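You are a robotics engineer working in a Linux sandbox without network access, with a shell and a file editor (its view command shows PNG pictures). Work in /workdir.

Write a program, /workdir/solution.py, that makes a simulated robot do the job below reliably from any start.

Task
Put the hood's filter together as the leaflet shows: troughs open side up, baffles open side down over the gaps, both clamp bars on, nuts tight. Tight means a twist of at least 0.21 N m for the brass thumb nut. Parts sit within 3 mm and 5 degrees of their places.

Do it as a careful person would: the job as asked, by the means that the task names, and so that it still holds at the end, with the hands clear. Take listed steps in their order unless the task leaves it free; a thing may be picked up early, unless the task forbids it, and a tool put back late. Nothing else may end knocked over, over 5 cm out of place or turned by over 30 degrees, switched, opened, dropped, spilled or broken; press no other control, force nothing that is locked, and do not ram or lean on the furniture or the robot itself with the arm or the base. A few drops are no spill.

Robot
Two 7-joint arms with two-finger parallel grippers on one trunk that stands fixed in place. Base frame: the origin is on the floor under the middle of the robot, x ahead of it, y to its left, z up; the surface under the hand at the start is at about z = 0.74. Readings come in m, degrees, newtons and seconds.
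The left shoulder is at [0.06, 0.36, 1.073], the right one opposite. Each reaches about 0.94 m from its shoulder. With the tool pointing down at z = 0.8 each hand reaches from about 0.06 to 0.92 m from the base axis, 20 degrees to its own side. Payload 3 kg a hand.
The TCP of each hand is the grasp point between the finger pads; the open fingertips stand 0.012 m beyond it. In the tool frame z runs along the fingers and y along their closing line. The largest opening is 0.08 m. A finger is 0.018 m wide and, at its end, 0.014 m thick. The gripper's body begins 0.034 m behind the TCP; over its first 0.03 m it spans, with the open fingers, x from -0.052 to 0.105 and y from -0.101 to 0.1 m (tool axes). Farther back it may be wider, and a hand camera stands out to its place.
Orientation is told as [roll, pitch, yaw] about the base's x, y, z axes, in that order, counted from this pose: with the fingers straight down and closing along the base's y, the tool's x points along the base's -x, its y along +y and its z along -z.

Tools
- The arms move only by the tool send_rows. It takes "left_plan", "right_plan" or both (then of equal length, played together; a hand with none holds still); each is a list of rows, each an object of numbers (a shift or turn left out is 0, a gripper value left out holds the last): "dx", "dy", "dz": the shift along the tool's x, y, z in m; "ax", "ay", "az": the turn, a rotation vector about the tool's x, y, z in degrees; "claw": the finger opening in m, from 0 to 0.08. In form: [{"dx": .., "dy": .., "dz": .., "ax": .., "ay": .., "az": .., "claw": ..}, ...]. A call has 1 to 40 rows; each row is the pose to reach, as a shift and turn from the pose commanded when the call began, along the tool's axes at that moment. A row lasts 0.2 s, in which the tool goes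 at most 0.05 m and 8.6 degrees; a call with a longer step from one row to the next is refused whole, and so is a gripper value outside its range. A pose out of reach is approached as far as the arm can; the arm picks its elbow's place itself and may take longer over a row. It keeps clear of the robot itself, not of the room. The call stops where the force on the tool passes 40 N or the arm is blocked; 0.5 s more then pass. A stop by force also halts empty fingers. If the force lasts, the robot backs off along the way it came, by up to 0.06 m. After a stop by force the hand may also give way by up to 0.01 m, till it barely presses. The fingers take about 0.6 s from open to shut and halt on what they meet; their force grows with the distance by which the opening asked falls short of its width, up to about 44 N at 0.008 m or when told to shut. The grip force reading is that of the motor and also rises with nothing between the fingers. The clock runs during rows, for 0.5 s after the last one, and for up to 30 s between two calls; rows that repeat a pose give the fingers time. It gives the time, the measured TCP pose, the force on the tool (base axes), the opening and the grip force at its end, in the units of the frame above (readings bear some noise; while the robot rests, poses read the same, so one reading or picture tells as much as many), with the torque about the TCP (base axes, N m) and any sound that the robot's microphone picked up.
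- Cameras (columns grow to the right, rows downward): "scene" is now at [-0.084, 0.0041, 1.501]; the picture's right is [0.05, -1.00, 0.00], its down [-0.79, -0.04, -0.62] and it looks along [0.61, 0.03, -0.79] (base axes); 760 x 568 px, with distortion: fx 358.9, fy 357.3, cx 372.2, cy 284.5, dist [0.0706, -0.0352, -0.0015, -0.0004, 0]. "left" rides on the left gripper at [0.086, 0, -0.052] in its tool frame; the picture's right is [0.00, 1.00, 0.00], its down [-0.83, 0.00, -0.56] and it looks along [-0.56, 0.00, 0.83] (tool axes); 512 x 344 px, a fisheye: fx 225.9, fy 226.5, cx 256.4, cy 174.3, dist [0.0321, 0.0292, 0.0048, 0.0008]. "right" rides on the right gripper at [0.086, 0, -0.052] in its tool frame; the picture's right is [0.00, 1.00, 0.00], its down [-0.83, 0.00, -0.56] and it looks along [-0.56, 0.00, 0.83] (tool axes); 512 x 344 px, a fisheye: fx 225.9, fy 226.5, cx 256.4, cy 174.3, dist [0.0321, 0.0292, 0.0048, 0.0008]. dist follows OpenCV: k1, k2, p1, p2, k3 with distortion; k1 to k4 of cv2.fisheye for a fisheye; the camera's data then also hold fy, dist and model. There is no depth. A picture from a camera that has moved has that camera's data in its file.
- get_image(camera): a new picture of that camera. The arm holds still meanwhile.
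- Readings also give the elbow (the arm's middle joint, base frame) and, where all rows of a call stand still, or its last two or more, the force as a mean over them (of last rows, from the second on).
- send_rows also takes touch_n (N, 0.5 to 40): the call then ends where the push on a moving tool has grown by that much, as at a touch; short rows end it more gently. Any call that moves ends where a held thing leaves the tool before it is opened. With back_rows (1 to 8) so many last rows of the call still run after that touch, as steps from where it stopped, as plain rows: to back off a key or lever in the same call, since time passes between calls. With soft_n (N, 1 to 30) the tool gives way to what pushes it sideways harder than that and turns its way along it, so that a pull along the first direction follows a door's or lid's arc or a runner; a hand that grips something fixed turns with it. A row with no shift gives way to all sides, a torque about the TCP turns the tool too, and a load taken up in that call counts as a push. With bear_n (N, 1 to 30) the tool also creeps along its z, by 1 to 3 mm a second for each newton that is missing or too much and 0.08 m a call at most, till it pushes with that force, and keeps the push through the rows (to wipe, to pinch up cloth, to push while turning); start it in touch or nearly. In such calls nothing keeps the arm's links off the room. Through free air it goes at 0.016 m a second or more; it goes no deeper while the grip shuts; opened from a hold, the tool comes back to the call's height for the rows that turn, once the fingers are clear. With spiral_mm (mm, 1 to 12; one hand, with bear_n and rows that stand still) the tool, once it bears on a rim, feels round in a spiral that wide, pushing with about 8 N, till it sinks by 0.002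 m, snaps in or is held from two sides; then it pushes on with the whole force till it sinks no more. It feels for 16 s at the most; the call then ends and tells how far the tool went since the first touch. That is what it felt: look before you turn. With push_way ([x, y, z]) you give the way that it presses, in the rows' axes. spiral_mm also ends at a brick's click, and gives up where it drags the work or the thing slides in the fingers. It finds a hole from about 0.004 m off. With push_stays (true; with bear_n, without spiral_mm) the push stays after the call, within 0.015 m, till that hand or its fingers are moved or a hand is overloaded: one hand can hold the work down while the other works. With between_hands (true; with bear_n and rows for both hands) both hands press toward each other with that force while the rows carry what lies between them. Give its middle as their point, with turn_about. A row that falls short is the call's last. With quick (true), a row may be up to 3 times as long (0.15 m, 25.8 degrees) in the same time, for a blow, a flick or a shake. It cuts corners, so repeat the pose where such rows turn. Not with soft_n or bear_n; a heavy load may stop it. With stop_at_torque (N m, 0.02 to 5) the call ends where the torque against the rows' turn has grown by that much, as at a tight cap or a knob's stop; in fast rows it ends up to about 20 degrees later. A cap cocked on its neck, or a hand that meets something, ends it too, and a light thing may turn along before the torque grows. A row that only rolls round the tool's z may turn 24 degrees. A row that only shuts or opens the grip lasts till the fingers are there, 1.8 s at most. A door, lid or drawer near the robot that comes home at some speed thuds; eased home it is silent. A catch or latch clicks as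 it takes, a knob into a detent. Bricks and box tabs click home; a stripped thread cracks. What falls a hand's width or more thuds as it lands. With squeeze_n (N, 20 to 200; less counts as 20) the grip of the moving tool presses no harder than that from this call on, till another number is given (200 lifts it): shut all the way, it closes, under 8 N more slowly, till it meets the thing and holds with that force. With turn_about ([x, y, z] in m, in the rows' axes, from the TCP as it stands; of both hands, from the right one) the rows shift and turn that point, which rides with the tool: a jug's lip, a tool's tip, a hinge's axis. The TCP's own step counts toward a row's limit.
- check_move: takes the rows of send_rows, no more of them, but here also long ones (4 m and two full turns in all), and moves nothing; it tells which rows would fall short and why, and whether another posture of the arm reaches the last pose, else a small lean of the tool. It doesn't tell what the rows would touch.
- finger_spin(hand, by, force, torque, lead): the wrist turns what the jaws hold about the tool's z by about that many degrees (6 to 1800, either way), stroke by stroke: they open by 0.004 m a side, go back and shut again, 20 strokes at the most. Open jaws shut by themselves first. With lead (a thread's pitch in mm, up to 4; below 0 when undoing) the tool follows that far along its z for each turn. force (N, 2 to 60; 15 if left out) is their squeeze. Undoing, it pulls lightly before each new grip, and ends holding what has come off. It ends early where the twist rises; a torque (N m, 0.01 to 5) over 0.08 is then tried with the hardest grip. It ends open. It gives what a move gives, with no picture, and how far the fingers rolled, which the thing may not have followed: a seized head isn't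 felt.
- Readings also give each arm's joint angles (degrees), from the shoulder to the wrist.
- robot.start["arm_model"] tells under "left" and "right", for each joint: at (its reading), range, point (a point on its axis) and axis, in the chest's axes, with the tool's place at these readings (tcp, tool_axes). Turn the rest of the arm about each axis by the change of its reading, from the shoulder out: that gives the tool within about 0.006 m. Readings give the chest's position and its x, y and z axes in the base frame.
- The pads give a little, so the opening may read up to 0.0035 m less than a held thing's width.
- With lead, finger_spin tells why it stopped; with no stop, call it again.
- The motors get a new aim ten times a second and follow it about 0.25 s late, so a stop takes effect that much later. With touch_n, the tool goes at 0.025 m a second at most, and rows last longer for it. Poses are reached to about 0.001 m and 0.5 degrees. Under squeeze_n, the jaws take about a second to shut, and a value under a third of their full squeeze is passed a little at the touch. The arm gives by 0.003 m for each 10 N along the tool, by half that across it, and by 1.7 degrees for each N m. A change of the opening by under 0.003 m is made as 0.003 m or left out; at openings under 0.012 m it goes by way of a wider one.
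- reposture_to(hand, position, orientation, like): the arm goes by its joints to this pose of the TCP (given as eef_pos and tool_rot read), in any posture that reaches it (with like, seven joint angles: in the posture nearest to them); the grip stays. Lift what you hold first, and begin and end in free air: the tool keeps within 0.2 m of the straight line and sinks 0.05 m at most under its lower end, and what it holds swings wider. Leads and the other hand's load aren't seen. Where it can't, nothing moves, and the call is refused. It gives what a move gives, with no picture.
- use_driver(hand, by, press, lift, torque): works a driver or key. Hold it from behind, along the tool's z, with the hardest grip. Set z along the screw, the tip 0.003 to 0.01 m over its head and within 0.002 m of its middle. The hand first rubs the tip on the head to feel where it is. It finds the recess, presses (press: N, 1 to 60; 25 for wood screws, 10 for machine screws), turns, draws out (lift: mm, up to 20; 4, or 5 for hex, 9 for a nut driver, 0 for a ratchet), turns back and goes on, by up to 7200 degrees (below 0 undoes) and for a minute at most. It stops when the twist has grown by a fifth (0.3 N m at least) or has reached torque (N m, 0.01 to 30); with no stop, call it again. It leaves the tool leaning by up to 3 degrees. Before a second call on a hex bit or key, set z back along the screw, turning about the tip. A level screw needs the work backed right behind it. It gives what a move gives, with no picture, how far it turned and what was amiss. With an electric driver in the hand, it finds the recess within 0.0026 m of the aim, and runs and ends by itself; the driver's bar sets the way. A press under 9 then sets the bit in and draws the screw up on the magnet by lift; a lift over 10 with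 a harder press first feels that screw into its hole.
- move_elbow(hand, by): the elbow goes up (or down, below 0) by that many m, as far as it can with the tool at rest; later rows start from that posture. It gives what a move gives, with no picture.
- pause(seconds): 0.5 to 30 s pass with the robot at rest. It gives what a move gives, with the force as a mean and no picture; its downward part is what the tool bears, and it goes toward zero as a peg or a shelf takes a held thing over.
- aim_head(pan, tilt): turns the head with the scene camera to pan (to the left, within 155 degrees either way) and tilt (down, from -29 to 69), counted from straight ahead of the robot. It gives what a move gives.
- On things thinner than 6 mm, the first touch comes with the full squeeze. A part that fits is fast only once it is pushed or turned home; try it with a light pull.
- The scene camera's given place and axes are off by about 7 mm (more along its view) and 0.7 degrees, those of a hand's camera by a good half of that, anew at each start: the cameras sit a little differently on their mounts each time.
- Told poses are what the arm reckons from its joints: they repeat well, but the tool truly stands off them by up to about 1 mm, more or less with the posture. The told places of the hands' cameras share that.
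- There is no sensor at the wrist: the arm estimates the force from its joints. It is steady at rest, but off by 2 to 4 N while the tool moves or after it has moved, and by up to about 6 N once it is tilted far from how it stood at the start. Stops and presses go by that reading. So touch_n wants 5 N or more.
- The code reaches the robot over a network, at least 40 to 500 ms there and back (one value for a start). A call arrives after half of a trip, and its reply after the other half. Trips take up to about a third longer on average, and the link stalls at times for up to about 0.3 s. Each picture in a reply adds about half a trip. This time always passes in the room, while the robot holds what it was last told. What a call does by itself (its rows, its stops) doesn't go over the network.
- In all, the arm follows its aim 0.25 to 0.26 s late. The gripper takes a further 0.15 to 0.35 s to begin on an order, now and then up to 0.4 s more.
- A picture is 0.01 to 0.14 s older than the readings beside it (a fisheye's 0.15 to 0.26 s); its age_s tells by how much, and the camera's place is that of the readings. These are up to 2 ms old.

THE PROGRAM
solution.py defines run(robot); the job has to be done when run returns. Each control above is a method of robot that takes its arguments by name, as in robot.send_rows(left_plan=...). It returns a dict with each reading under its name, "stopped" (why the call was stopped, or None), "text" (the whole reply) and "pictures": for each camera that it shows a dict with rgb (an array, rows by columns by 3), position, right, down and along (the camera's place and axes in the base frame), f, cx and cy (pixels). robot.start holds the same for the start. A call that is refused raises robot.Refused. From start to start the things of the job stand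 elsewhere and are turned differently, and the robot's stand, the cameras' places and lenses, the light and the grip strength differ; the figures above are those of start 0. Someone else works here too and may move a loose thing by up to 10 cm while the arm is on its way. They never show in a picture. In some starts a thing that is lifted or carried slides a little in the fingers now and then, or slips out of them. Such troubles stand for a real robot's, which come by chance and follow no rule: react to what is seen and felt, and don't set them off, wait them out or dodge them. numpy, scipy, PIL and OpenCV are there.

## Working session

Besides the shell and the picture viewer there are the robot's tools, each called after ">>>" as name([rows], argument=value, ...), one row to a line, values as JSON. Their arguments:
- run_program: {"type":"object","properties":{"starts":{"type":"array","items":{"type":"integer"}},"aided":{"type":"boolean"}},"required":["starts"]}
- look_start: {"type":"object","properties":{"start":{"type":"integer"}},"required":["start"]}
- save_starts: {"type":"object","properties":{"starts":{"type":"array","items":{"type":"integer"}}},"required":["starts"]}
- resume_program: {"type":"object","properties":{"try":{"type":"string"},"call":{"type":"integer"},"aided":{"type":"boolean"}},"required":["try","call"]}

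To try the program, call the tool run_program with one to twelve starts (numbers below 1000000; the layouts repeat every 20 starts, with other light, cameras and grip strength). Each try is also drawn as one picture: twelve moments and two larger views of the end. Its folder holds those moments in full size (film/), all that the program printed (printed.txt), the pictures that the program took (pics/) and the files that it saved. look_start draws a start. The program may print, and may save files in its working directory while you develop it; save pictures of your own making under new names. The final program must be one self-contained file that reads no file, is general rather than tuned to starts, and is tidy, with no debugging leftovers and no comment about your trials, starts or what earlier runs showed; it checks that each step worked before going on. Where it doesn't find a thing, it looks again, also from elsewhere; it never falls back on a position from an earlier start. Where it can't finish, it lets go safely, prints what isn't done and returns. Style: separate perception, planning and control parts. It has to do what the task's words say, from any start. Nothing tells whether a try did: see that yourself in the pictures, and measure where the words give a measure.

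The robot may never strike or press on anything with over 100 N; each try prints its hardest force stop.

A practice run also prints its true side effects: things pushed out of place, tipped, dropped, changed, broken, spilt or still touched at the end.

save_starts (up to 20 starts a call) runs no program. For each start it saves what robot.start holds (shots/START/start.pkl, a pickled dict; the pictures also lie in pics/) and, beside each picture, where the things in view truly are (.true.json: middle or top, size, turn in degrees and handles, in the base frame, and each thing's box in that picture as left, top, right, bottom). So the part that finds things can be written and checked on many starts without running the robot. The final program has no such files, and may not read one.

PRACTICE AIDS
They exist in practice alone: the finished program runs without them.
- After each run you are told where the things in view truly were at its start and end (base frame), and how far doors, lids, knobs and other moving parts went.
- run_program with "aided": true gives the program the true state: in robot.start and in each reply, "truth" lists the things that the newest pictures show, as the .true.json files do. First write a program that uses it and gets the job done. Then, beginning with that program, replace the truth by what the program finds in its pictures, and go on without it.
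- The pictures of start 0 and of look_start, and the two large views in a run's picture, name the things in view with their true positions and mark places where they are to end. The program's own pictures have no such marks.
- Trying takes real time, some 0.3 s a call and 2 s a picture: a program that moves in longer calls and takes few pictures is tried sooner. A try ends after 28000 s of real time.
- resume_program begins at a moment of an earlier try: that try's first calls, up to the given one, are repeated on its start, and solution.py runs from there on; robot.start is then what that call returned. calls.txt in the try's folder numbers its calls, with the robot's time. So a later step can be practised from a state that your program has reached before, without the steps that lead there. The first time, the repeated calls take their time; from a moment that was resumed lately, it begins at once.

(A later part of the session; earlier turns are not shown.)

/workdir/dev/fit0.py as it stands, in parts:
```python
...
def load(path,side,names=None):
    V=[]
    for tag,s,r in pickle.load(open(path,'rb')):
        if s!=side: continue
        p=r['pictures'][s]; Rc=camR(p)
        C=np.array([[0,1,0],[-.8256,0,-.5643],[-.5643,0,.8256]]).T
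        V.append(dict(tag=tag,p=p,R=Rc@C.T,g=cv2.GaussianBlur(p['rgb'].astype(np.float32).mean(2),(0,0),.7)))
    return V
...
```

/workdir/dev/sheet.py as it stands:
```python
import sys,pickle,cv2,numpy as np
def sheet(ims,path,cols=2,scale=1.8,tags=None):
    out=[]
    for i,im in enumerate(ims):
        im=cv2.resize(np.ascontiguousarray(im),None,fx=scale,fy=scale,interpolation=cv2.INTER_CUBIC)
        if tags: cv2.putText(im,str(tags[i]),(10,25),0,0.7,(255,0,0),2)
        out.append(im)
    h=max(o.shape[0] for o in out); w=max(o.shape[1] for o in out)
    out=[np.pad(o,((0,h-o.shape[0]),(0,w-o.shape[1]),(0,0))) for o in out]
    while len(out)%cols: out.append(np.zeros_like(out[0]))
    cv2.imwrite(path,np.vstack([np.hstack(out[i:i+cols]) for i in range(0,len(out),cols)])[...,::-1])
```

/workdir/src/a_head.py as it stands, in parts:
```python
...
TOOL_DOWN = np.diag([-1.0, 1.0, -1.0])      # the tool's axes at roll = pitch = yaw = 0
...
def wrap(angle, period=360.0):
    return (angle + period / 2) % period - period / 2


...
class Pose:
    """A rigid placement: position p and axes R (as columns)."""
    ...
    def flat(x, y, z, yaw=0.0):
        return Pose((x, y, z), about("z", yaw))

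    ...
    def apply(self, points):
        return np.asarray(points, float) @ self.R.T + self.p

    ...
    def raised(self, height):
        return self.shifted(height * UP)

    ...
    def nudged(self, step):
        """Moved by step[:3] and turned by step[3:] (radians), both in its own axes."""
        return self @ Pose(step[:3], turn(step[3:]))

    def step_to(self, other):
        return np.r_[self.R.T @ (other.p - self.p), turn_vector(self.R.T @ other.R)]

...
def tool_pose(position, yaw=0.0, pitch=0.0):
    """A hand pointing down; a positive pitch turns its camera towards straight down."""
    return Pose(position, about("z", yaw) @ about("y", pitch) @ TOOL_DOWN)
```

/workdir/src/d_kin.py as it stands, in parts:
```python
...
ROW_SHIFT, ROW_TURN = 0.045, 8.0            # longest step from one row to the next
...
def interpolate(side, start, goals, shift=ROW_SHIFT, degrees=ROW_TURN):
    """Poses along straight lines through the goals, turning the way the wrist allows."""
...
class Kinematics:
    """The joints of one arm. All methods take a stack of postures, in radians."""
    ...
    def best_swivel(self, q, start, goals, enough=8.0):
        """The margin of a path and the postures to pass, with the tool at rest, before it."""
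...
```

View /workdir/tmp/a.png

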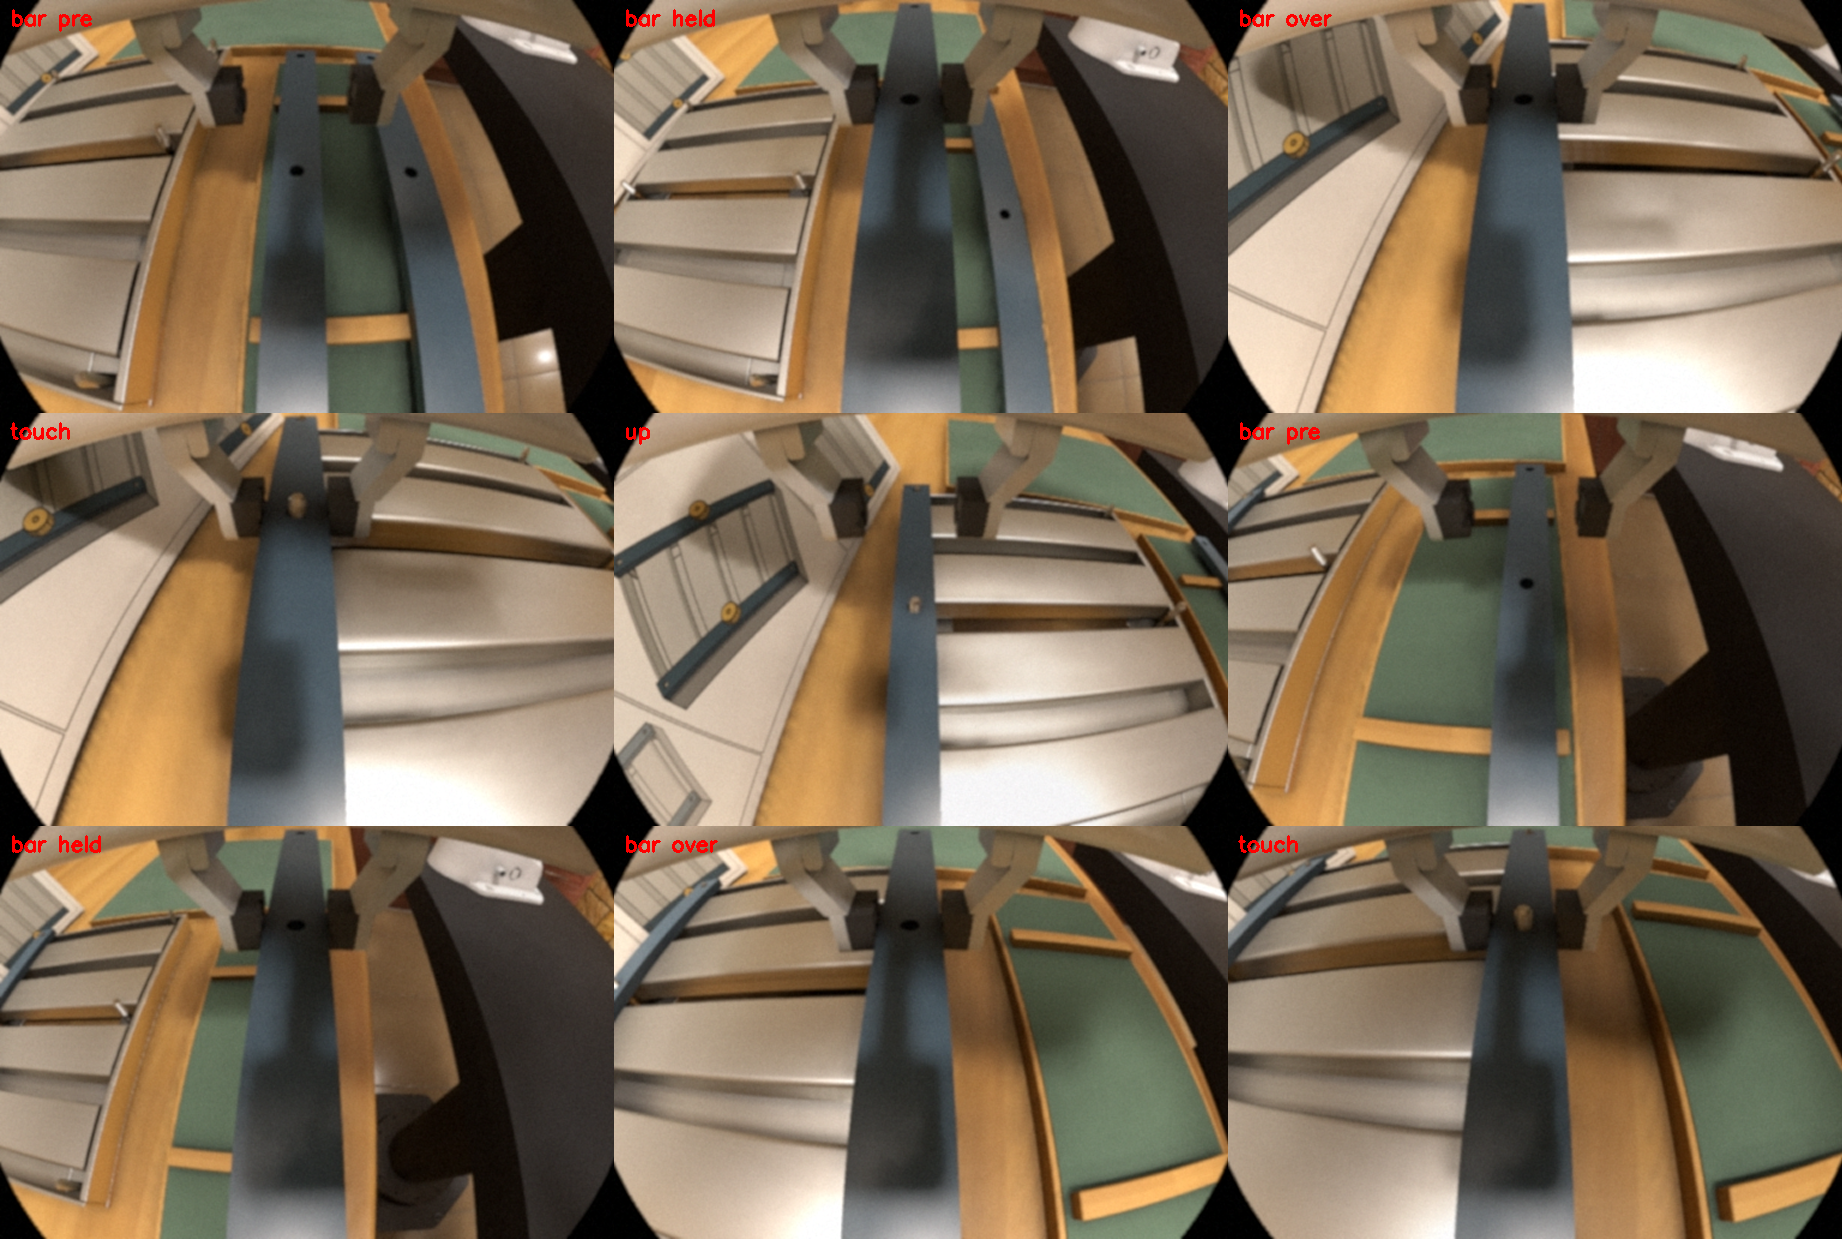

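View /workdir/tmp/b.png

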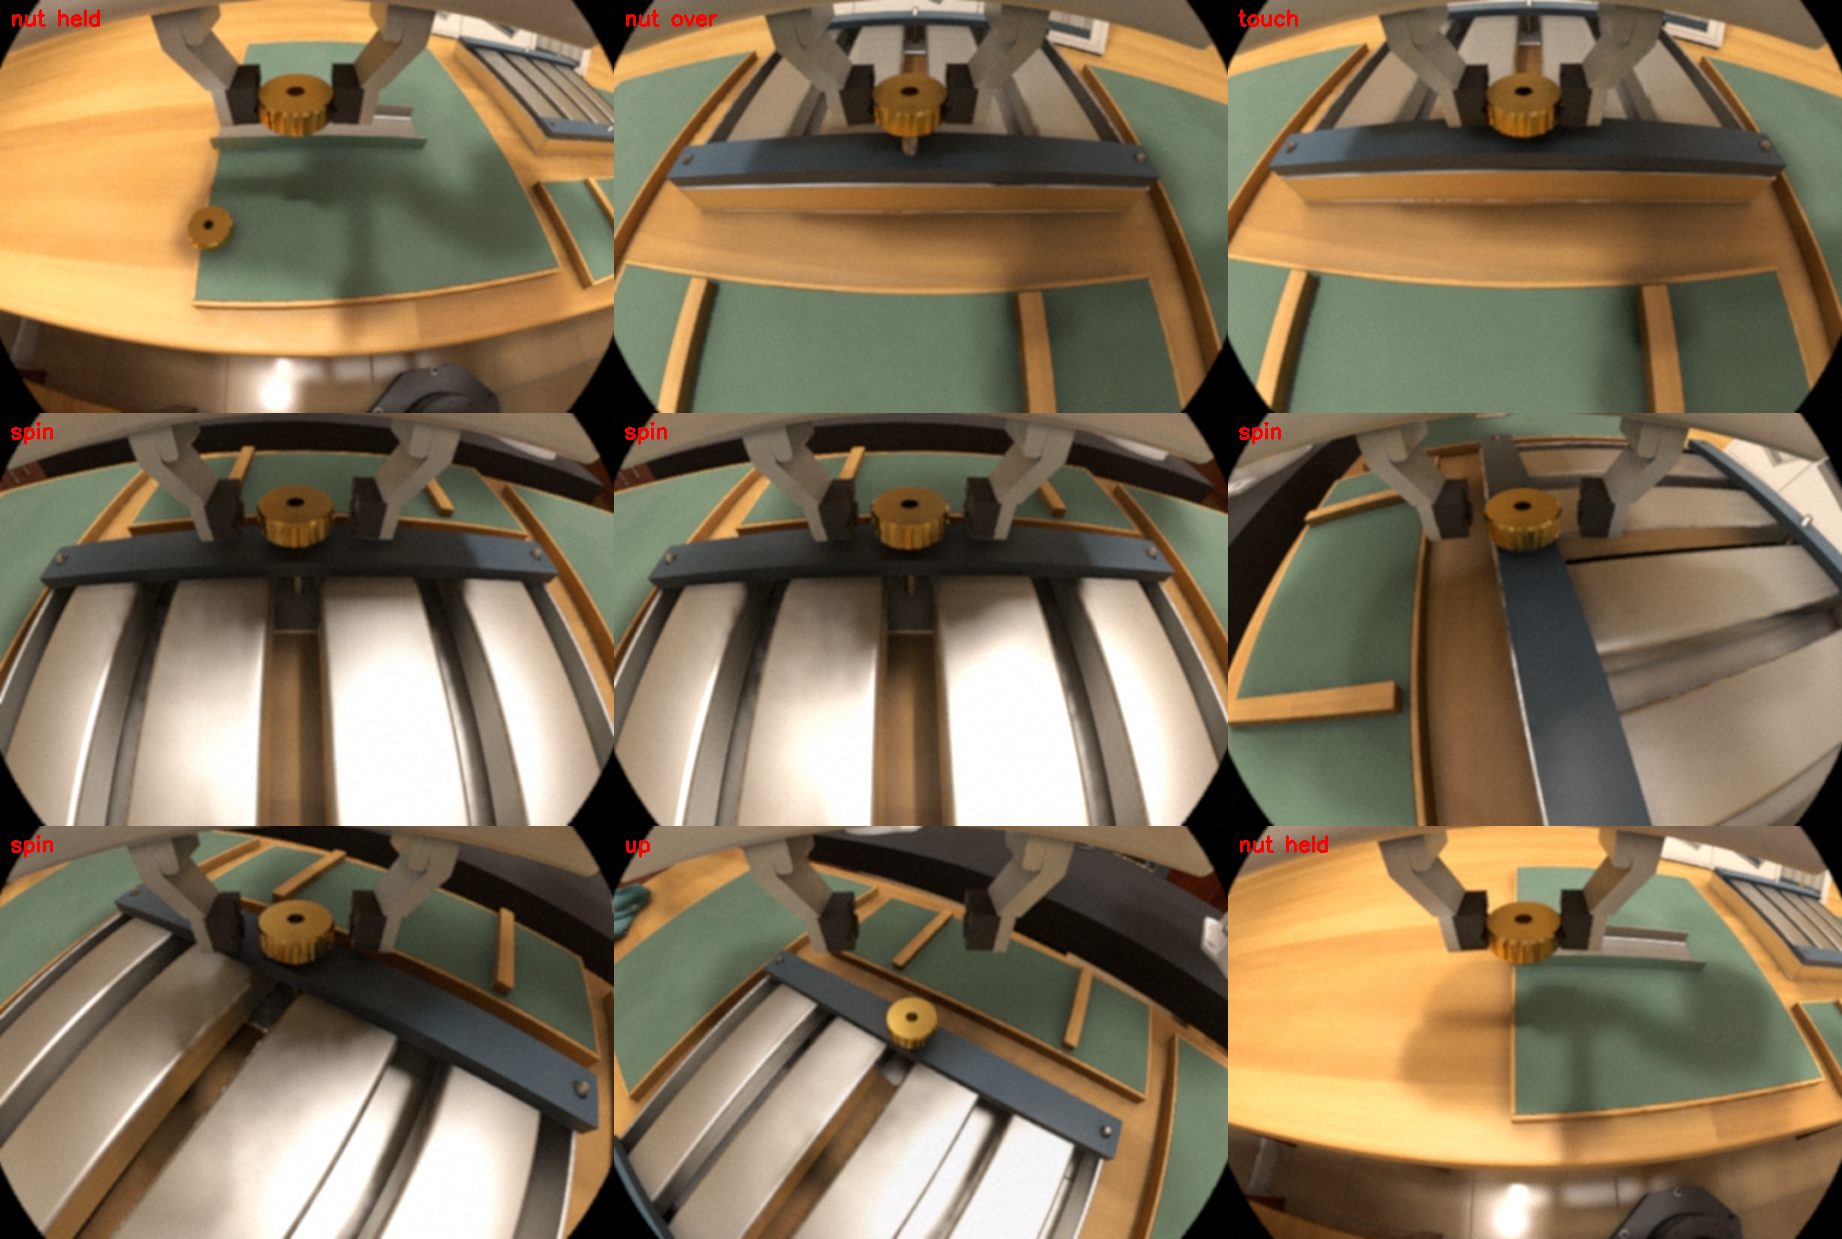

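```bash
cd /workdir; python -c "
import sys,json; sys.path.insert(0,'dev')
from sheet import *
S=pickle.load(open('runs/003_start0/shots.pkl','rb'))
S=[S[i] for i in (0,1,2,4,7,8,9,12,16)]
sheet([r['pictures'][s]['rgb'][::-1,::-1] for t,s,r in S][:9],'tmp/a.png',cols=3,scale=1.2,tags=[t for t,s,r in S])
for s in range(20):
    T=json.load(open(f'shots/{s}/pics/000_scene.true.json'))['things']
    st=pickle.load(open(f'shots/{s}/start.pkl','rb'))
    print(s,[t['foot_top_z'] for t in T if t['name']=='filter frame'],st['chest position'],st['left_eef_pos'],st['right_eef_pos'],st['head pan, tilt'], st['pictures']['left']['f'],st['pictures']['left']['cx'],st['pictures']['left']['cy'])
"
```

```text
0 [[0.74, 0.782]] [0.0002, 0.0001, 1.073] [0.5337, 0.2653, 1.034] [0.6523, -0.1619, 0.9848] [2.9, 52.0] 225.9 256.4 174.3
1 [[0.74, 0.782]] [-0.0002, 0.0, 1.0729] [0.5356, 0.2155, 1.0286] [0.5726, -0.2033, 0.9873] [-0.4, 49.6] 225.9 256.4 174.3
2 [[0.74, 0.782]] [0.0001, 0.0, 1.0731] [0.5155, 0.3818, 1.0505] [0.4822, -0.0542, 1.0351] [9.5, 53.1] 225.9 256.4 174.3
3 [[0.74, 0.782]] [0.0, -0.0, 1.0728] [0.5781, 0.2906, 1.0169] [0.5727, -0.197, 1.0115] [-0.7, 49.0] 225.9 256.4 174.3
4 [[0.74, 0.782]] [-0.0002, 0.0002, 1.0731] [0.4791, 0.2253, 1.0168] [0.4744, -0.2079, 1.0631] [-4.2, 49.2] 225.9 256.4 174.3
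5 [[0.74, 0.782]] [-0.0001, -0.0001, 1.073] [0.6031, 0.3242, 1.0152] [0.5721, -0.1667, 1.0354] [6.2, 49.5] 225.9 256.4 174.3
6 [[0.74, 0.782]] [-0.0001, -0.0001, 1.073] [0.4644, 0.3364, 1.0314] [0.4824, -0.055, 1.0357] [12.8, 52.8] 225.9 256.4 174.3
7 [[0.74, 0.782]] [-0.0, 0.0001, 1.0729] [0.5942, 0.2109, 1.0523] [0.5618, -0.2711, 1.0647] [-0.9, 55.6] 225.9 256.4 174.3
8 [[0.74, 0.782]] [-0.0001, -0.0001, 1.073] [0.4909, 0.1604, 1.0736] [0.5234, -0.2105, 1.0235] [-3.4, 51.1] 225.9 256.4 174.3
9 [[0.74, 0.782]] [-0.0002, 0.0001, 1.0732] [0.5286, 0.3515, 1.0764] [0.4801, -0.0697, 1.0265] [6.9, 53.3] 225.9 256.4 174.3
10 [[0.74, 0.782]] [0.0002, -0.0001, 1.073] [0.5728, 0.2796, 1.0269] [0.6189, -0.2744, 1.0844] [3.4, 55.1] 225.9 256.4 174.3
11 [[0.74, 0.782]] [0.0002, 0.0002, 1.0732] [0.551, 0.2824, 1.0426] [0.4796, -0.2586, 1.0763] [-3.6, 51.0] 225.9 256.4 174.3
12 [[0.74, 0.782]] [-0.0001, 0.0001, 1.0729] [0.6003, 0.2502, 1.0357] [0.4601, -0.2542, 1.0821] [0.0, 51.5] 225.9 256.4 174.3
13 [[0.74, 0.782]] [-0.0002, 0.0001, 1.073] [0.4705, 0.2287, 1.0141] [0.6307, -0.2077, 1.0054] [4.1, 55.0] 225.9 256.4 174.3
14 [[0.74, 0.782]] [0.0001, -0.0001, 1.0729] [0.4365, 0.2841, 1.0202] [0.6558, -0.176, 1.0679] [4.0, 55.0] 225.9 256.4 174.3
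15 [[0.74, 0.782]] [-0.0001, -0.0, 1.0729] [0.563, 0.2844, 1.0894] [0.5077, -0.1191, 1.0647] [5.9, 52.7] 225.9 256.4 174.3
16 [[0.74, 0.782]] [0.0001, -0.0001, 1.073] [0.4683, 0.2398, 1.0218] [0.4976, -0.1604, 1.0116] [2.9, 48.8] 225.9 256.4 174.3
17 [[0.74, 0.782]] [-0.0001, 0.0001, 1.0729] [0.5351, 0.4278, 1.0406] [0.5911, -0.095, 1.09] [10.1, 56.0] 225.9 256.4 174.3
18 [[0.74, 0.782]] [0.0, 0.0001, 1.073] [0.5815, 0.2027, 1.0089] [0.5819, -0.2422, 0.989] [-5.4, 50.9] 225.9 256.4 174.3
19 [[0.74, 0.782]] [0.0, -0.0001, 1.073] [0.4984, 0.143, 1.0085] [0.5671, -0.2595, 0.9945] [-3.2, 51.5] 225.9 256.4 174.3
```

View /workdir/tmp/a.png

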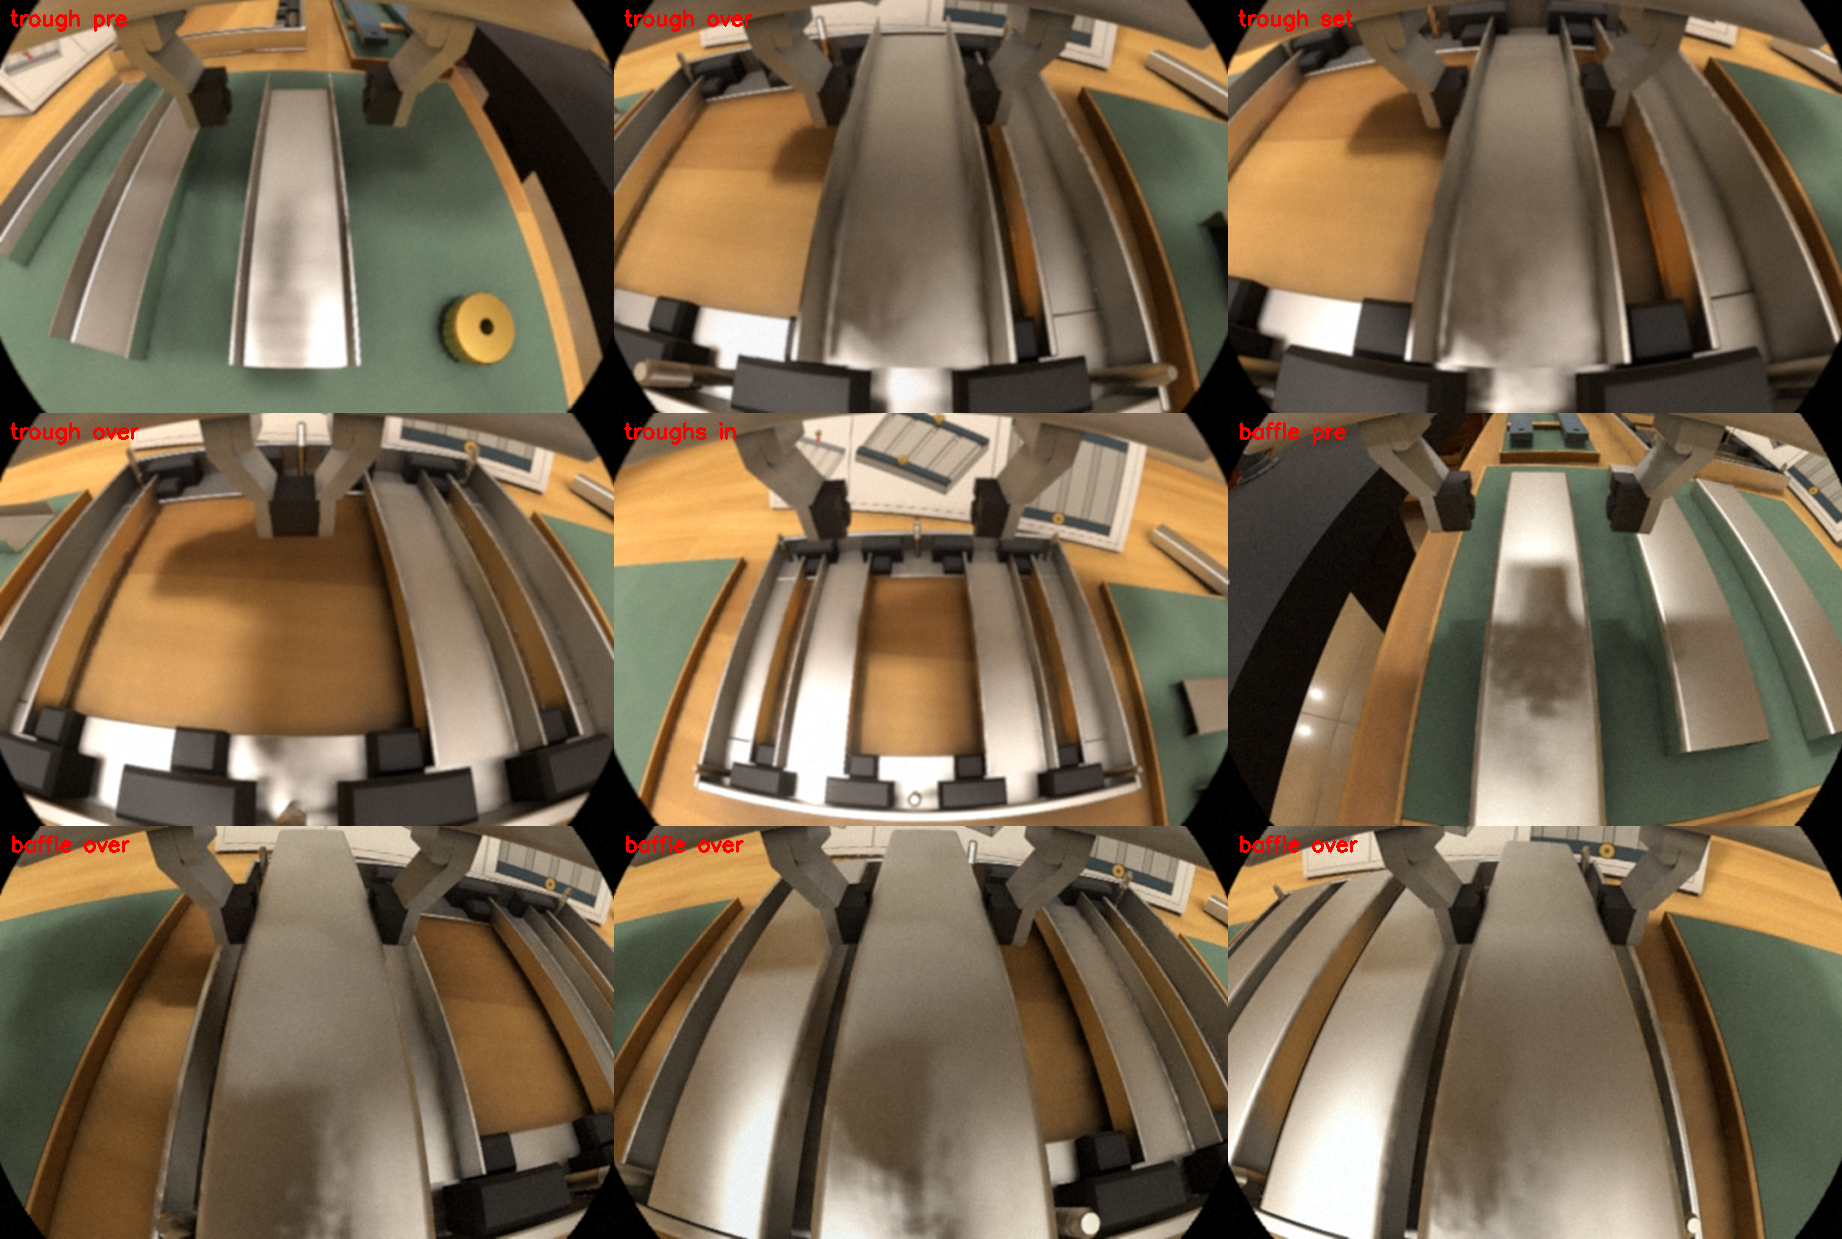

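```bash
cd /workdir; cat > src/e_arm.py <<'EOF'


# ======================================================================================
# Control: one arm
# ======================================================================================

ROW_KEYS = ("dx", "dy", "dz", "ax", "ay", "az")
MOST_ROWS = 40


class Arm:
    """One arm with its gripper and its camera."""

    def __init__(self, robot, side):
        self.robot, self.side = robot, side
        self.sign = 1 if side == "left" else -1
        self.kinematics = Kinematics(robot.start, side)
        self.mount = Pose()                 # how the camera truly sits, from its given place
        self.read(robot.start)

    def read(self, reply):
        def get(key):
            return reply[f"{self.side}_{key}"]
        turned = Rotation.from_euler("xyz", get("tool_rot"), degrees=True).as_matrix()
        self.pose = Pose(get("eef_pos"), turned @ TOOL_DOWN)
        self.joints = np.radians(get("joint angles"))
        self.width = get("width")
        self.stopped = reply.get("stopped")
        self.reply = reply

    def send(self, rows, **options):
        self.read(self.robot.send_rows(**{f"{self.side}_plan": rows}, **options))

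    def rows(self, poses, claw=None):
        rows = []
        for pose in poses:
            step = self.pose.step_to(pose)
            rows.append(dict(zip(ROW_KEYS, map(float, np.r_[step[:3], np.degrees(step[3:])]))))
            if claw is not None:
                rows[-1]["claw"] = float(claw)
        return rows

    def move(self, *goals, claw=None, shift=ROW_SHIFT, **options):
        """Straight through the goals. False if something stopped it or it fell short."""
        for _ in range(8):
            poses = interpolate(self.side, self.pose, goals, shift)
            turns = np.array([np.linalg.norm(self.pose.step_to(pose)[3:]) for pose in poses])
            count = int(min([MOST_ROWS, len(poses), *np.flatnonzero(turns > 2.9)]))
            self.send(self.rows(poses[:count], claw), **options)
            if self.stopped or not self.near(poses[count - 1], 0.008, 3.0):
                return False
            if count == len(poses):
                return True
            goals = poses[count:]
        return False

    def near(self, pose, distance, degrees):
        step = self.pose.step_to(pose)
        return (np.linalg.norm(step[:3]) < distance
                and np.linalg.norm(step[3:]) < math.radians(degrees))

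    def swivel(self, postures):
        """Swings the elbow through the postures while the tool stays where it is."""
        pose = self.pose
        angles = Rotation.from_matrix(pose.R @ TOOL_DOWN).as_euler("xyz", degrees=True)
        for q in postures:
            try:
                self.read(self.robot.reposture_to(hand=self.side, position=pose.p.tolist(),
                                                  orientation=angles.tolist(),
                                                  like=np.degrees(q).tolist()))
            except self.robot.Refused:
                return

    def grip(self, opening):
        self.send([{"claw": float(opening)}])
EOF
cat > dev/sv1.py <<'EOF'

import pickle, time
def run(robot):
    A={s:Arm(robot,s) for s in ('left','right')}; shots=[]
    T=robot.start['truth']
    def snap(a,tag):
        r=robot.get_image(camera=a if isinstance(a,str) else a.side)
        if not isinstance(a,str): r['state']=a.reply; print(tag,a.side,a.reply['t'],a.pose.p.round(4),np.degrees(a.joints).round().tolist(),a.stopped)
        shots.append((tag,a if isinstance(a,str) else a.side,r)); pickle.dump(shots,open('shots.pkl','wb')); return r
    def travel(a,*goals,then=(),**kw):
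        m,post=a.kinematics.best_swivel(a.joints,a.pose,list(goals)+list(then))
        if post:
            t=a.reply['t']; p=a.pose; a.swivel(post); print('  swivel',round(m),len(post),'dt',round(a.reply['t']-t,1),'err',np.degrees(a.joints-post[-1]).round().tolist(),(p.step_to(a.pose)*1000).round(1))
        ok=a.move(*goals,**kw)
        if not ok: print('  FAILED',round(m),a.stopped,(a.pose.step_to(goals[-1])*1000).round(1))
        return ok
    f=[t for t in T if t['name']=='filter frame'][0]; F=Pose.flat(*f['centre'][:2],.74,f['yaw']+90)
    home={s:tool_pose((.50,.42*A[s].sign,.98)) for s in A}
    for s in A: travel(A[s],home[s])
    snap('scene','scene')
    for s in A:
        a=A[s]; snap(a,'home')
        for yaw in (0,-90*a.sign,-180*a.sign):
            c=tool_pose(F.apply([-.01,0,.14]),F.yaw+yaw); c=c.nudged(np.array([.035,0,0,0,0,0]))
            travel(a,c); snap(a,'frame')
        travel(a,a.pose.raised(.05),tool_pose(F.apply([-.05,.1*a.sign,.2]),-60*a.sign))
        for t in T:
            n=t['name'].split()[-1]; c=np.array(t['centre'])
            if s=='left' and n=='nut' and t['tilt']>10:
                print(t)
                for yaw,h in ((0,.07),(-90,.07),(-90,.04),(-180,.05)):
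                    if travel(a,tool_pose((c[0],c[1],max(a.pose.p[2],.83)),yaw),tool_pose((c[0],c[1],.76+h),yaw)): snap(a,'nut')
                a.move(a.pose.raised(.06))
            if s=='right' and n=='baffle' and t['tilt']>3:
                print(t); yaw=70+wrap(t['yaw']+90-70,180)
                g=tool_pose((c[0],c[1],.83),yaw).nudged(np.array([.013,0,0,0,0,0]))
                if travel(a,g.raised(.03),g,claw=.05): snap(a,'baffle')
                a.move(a.pose.raised(.06))
        travel(a,home[s])
    print('end',a.reply['t'])
EOF
cat src/a_head.py src/d_kin.py src/e_arm.py dev/sv1.py > solution.py; python -c "import solution"
```

```text
(no output)
```

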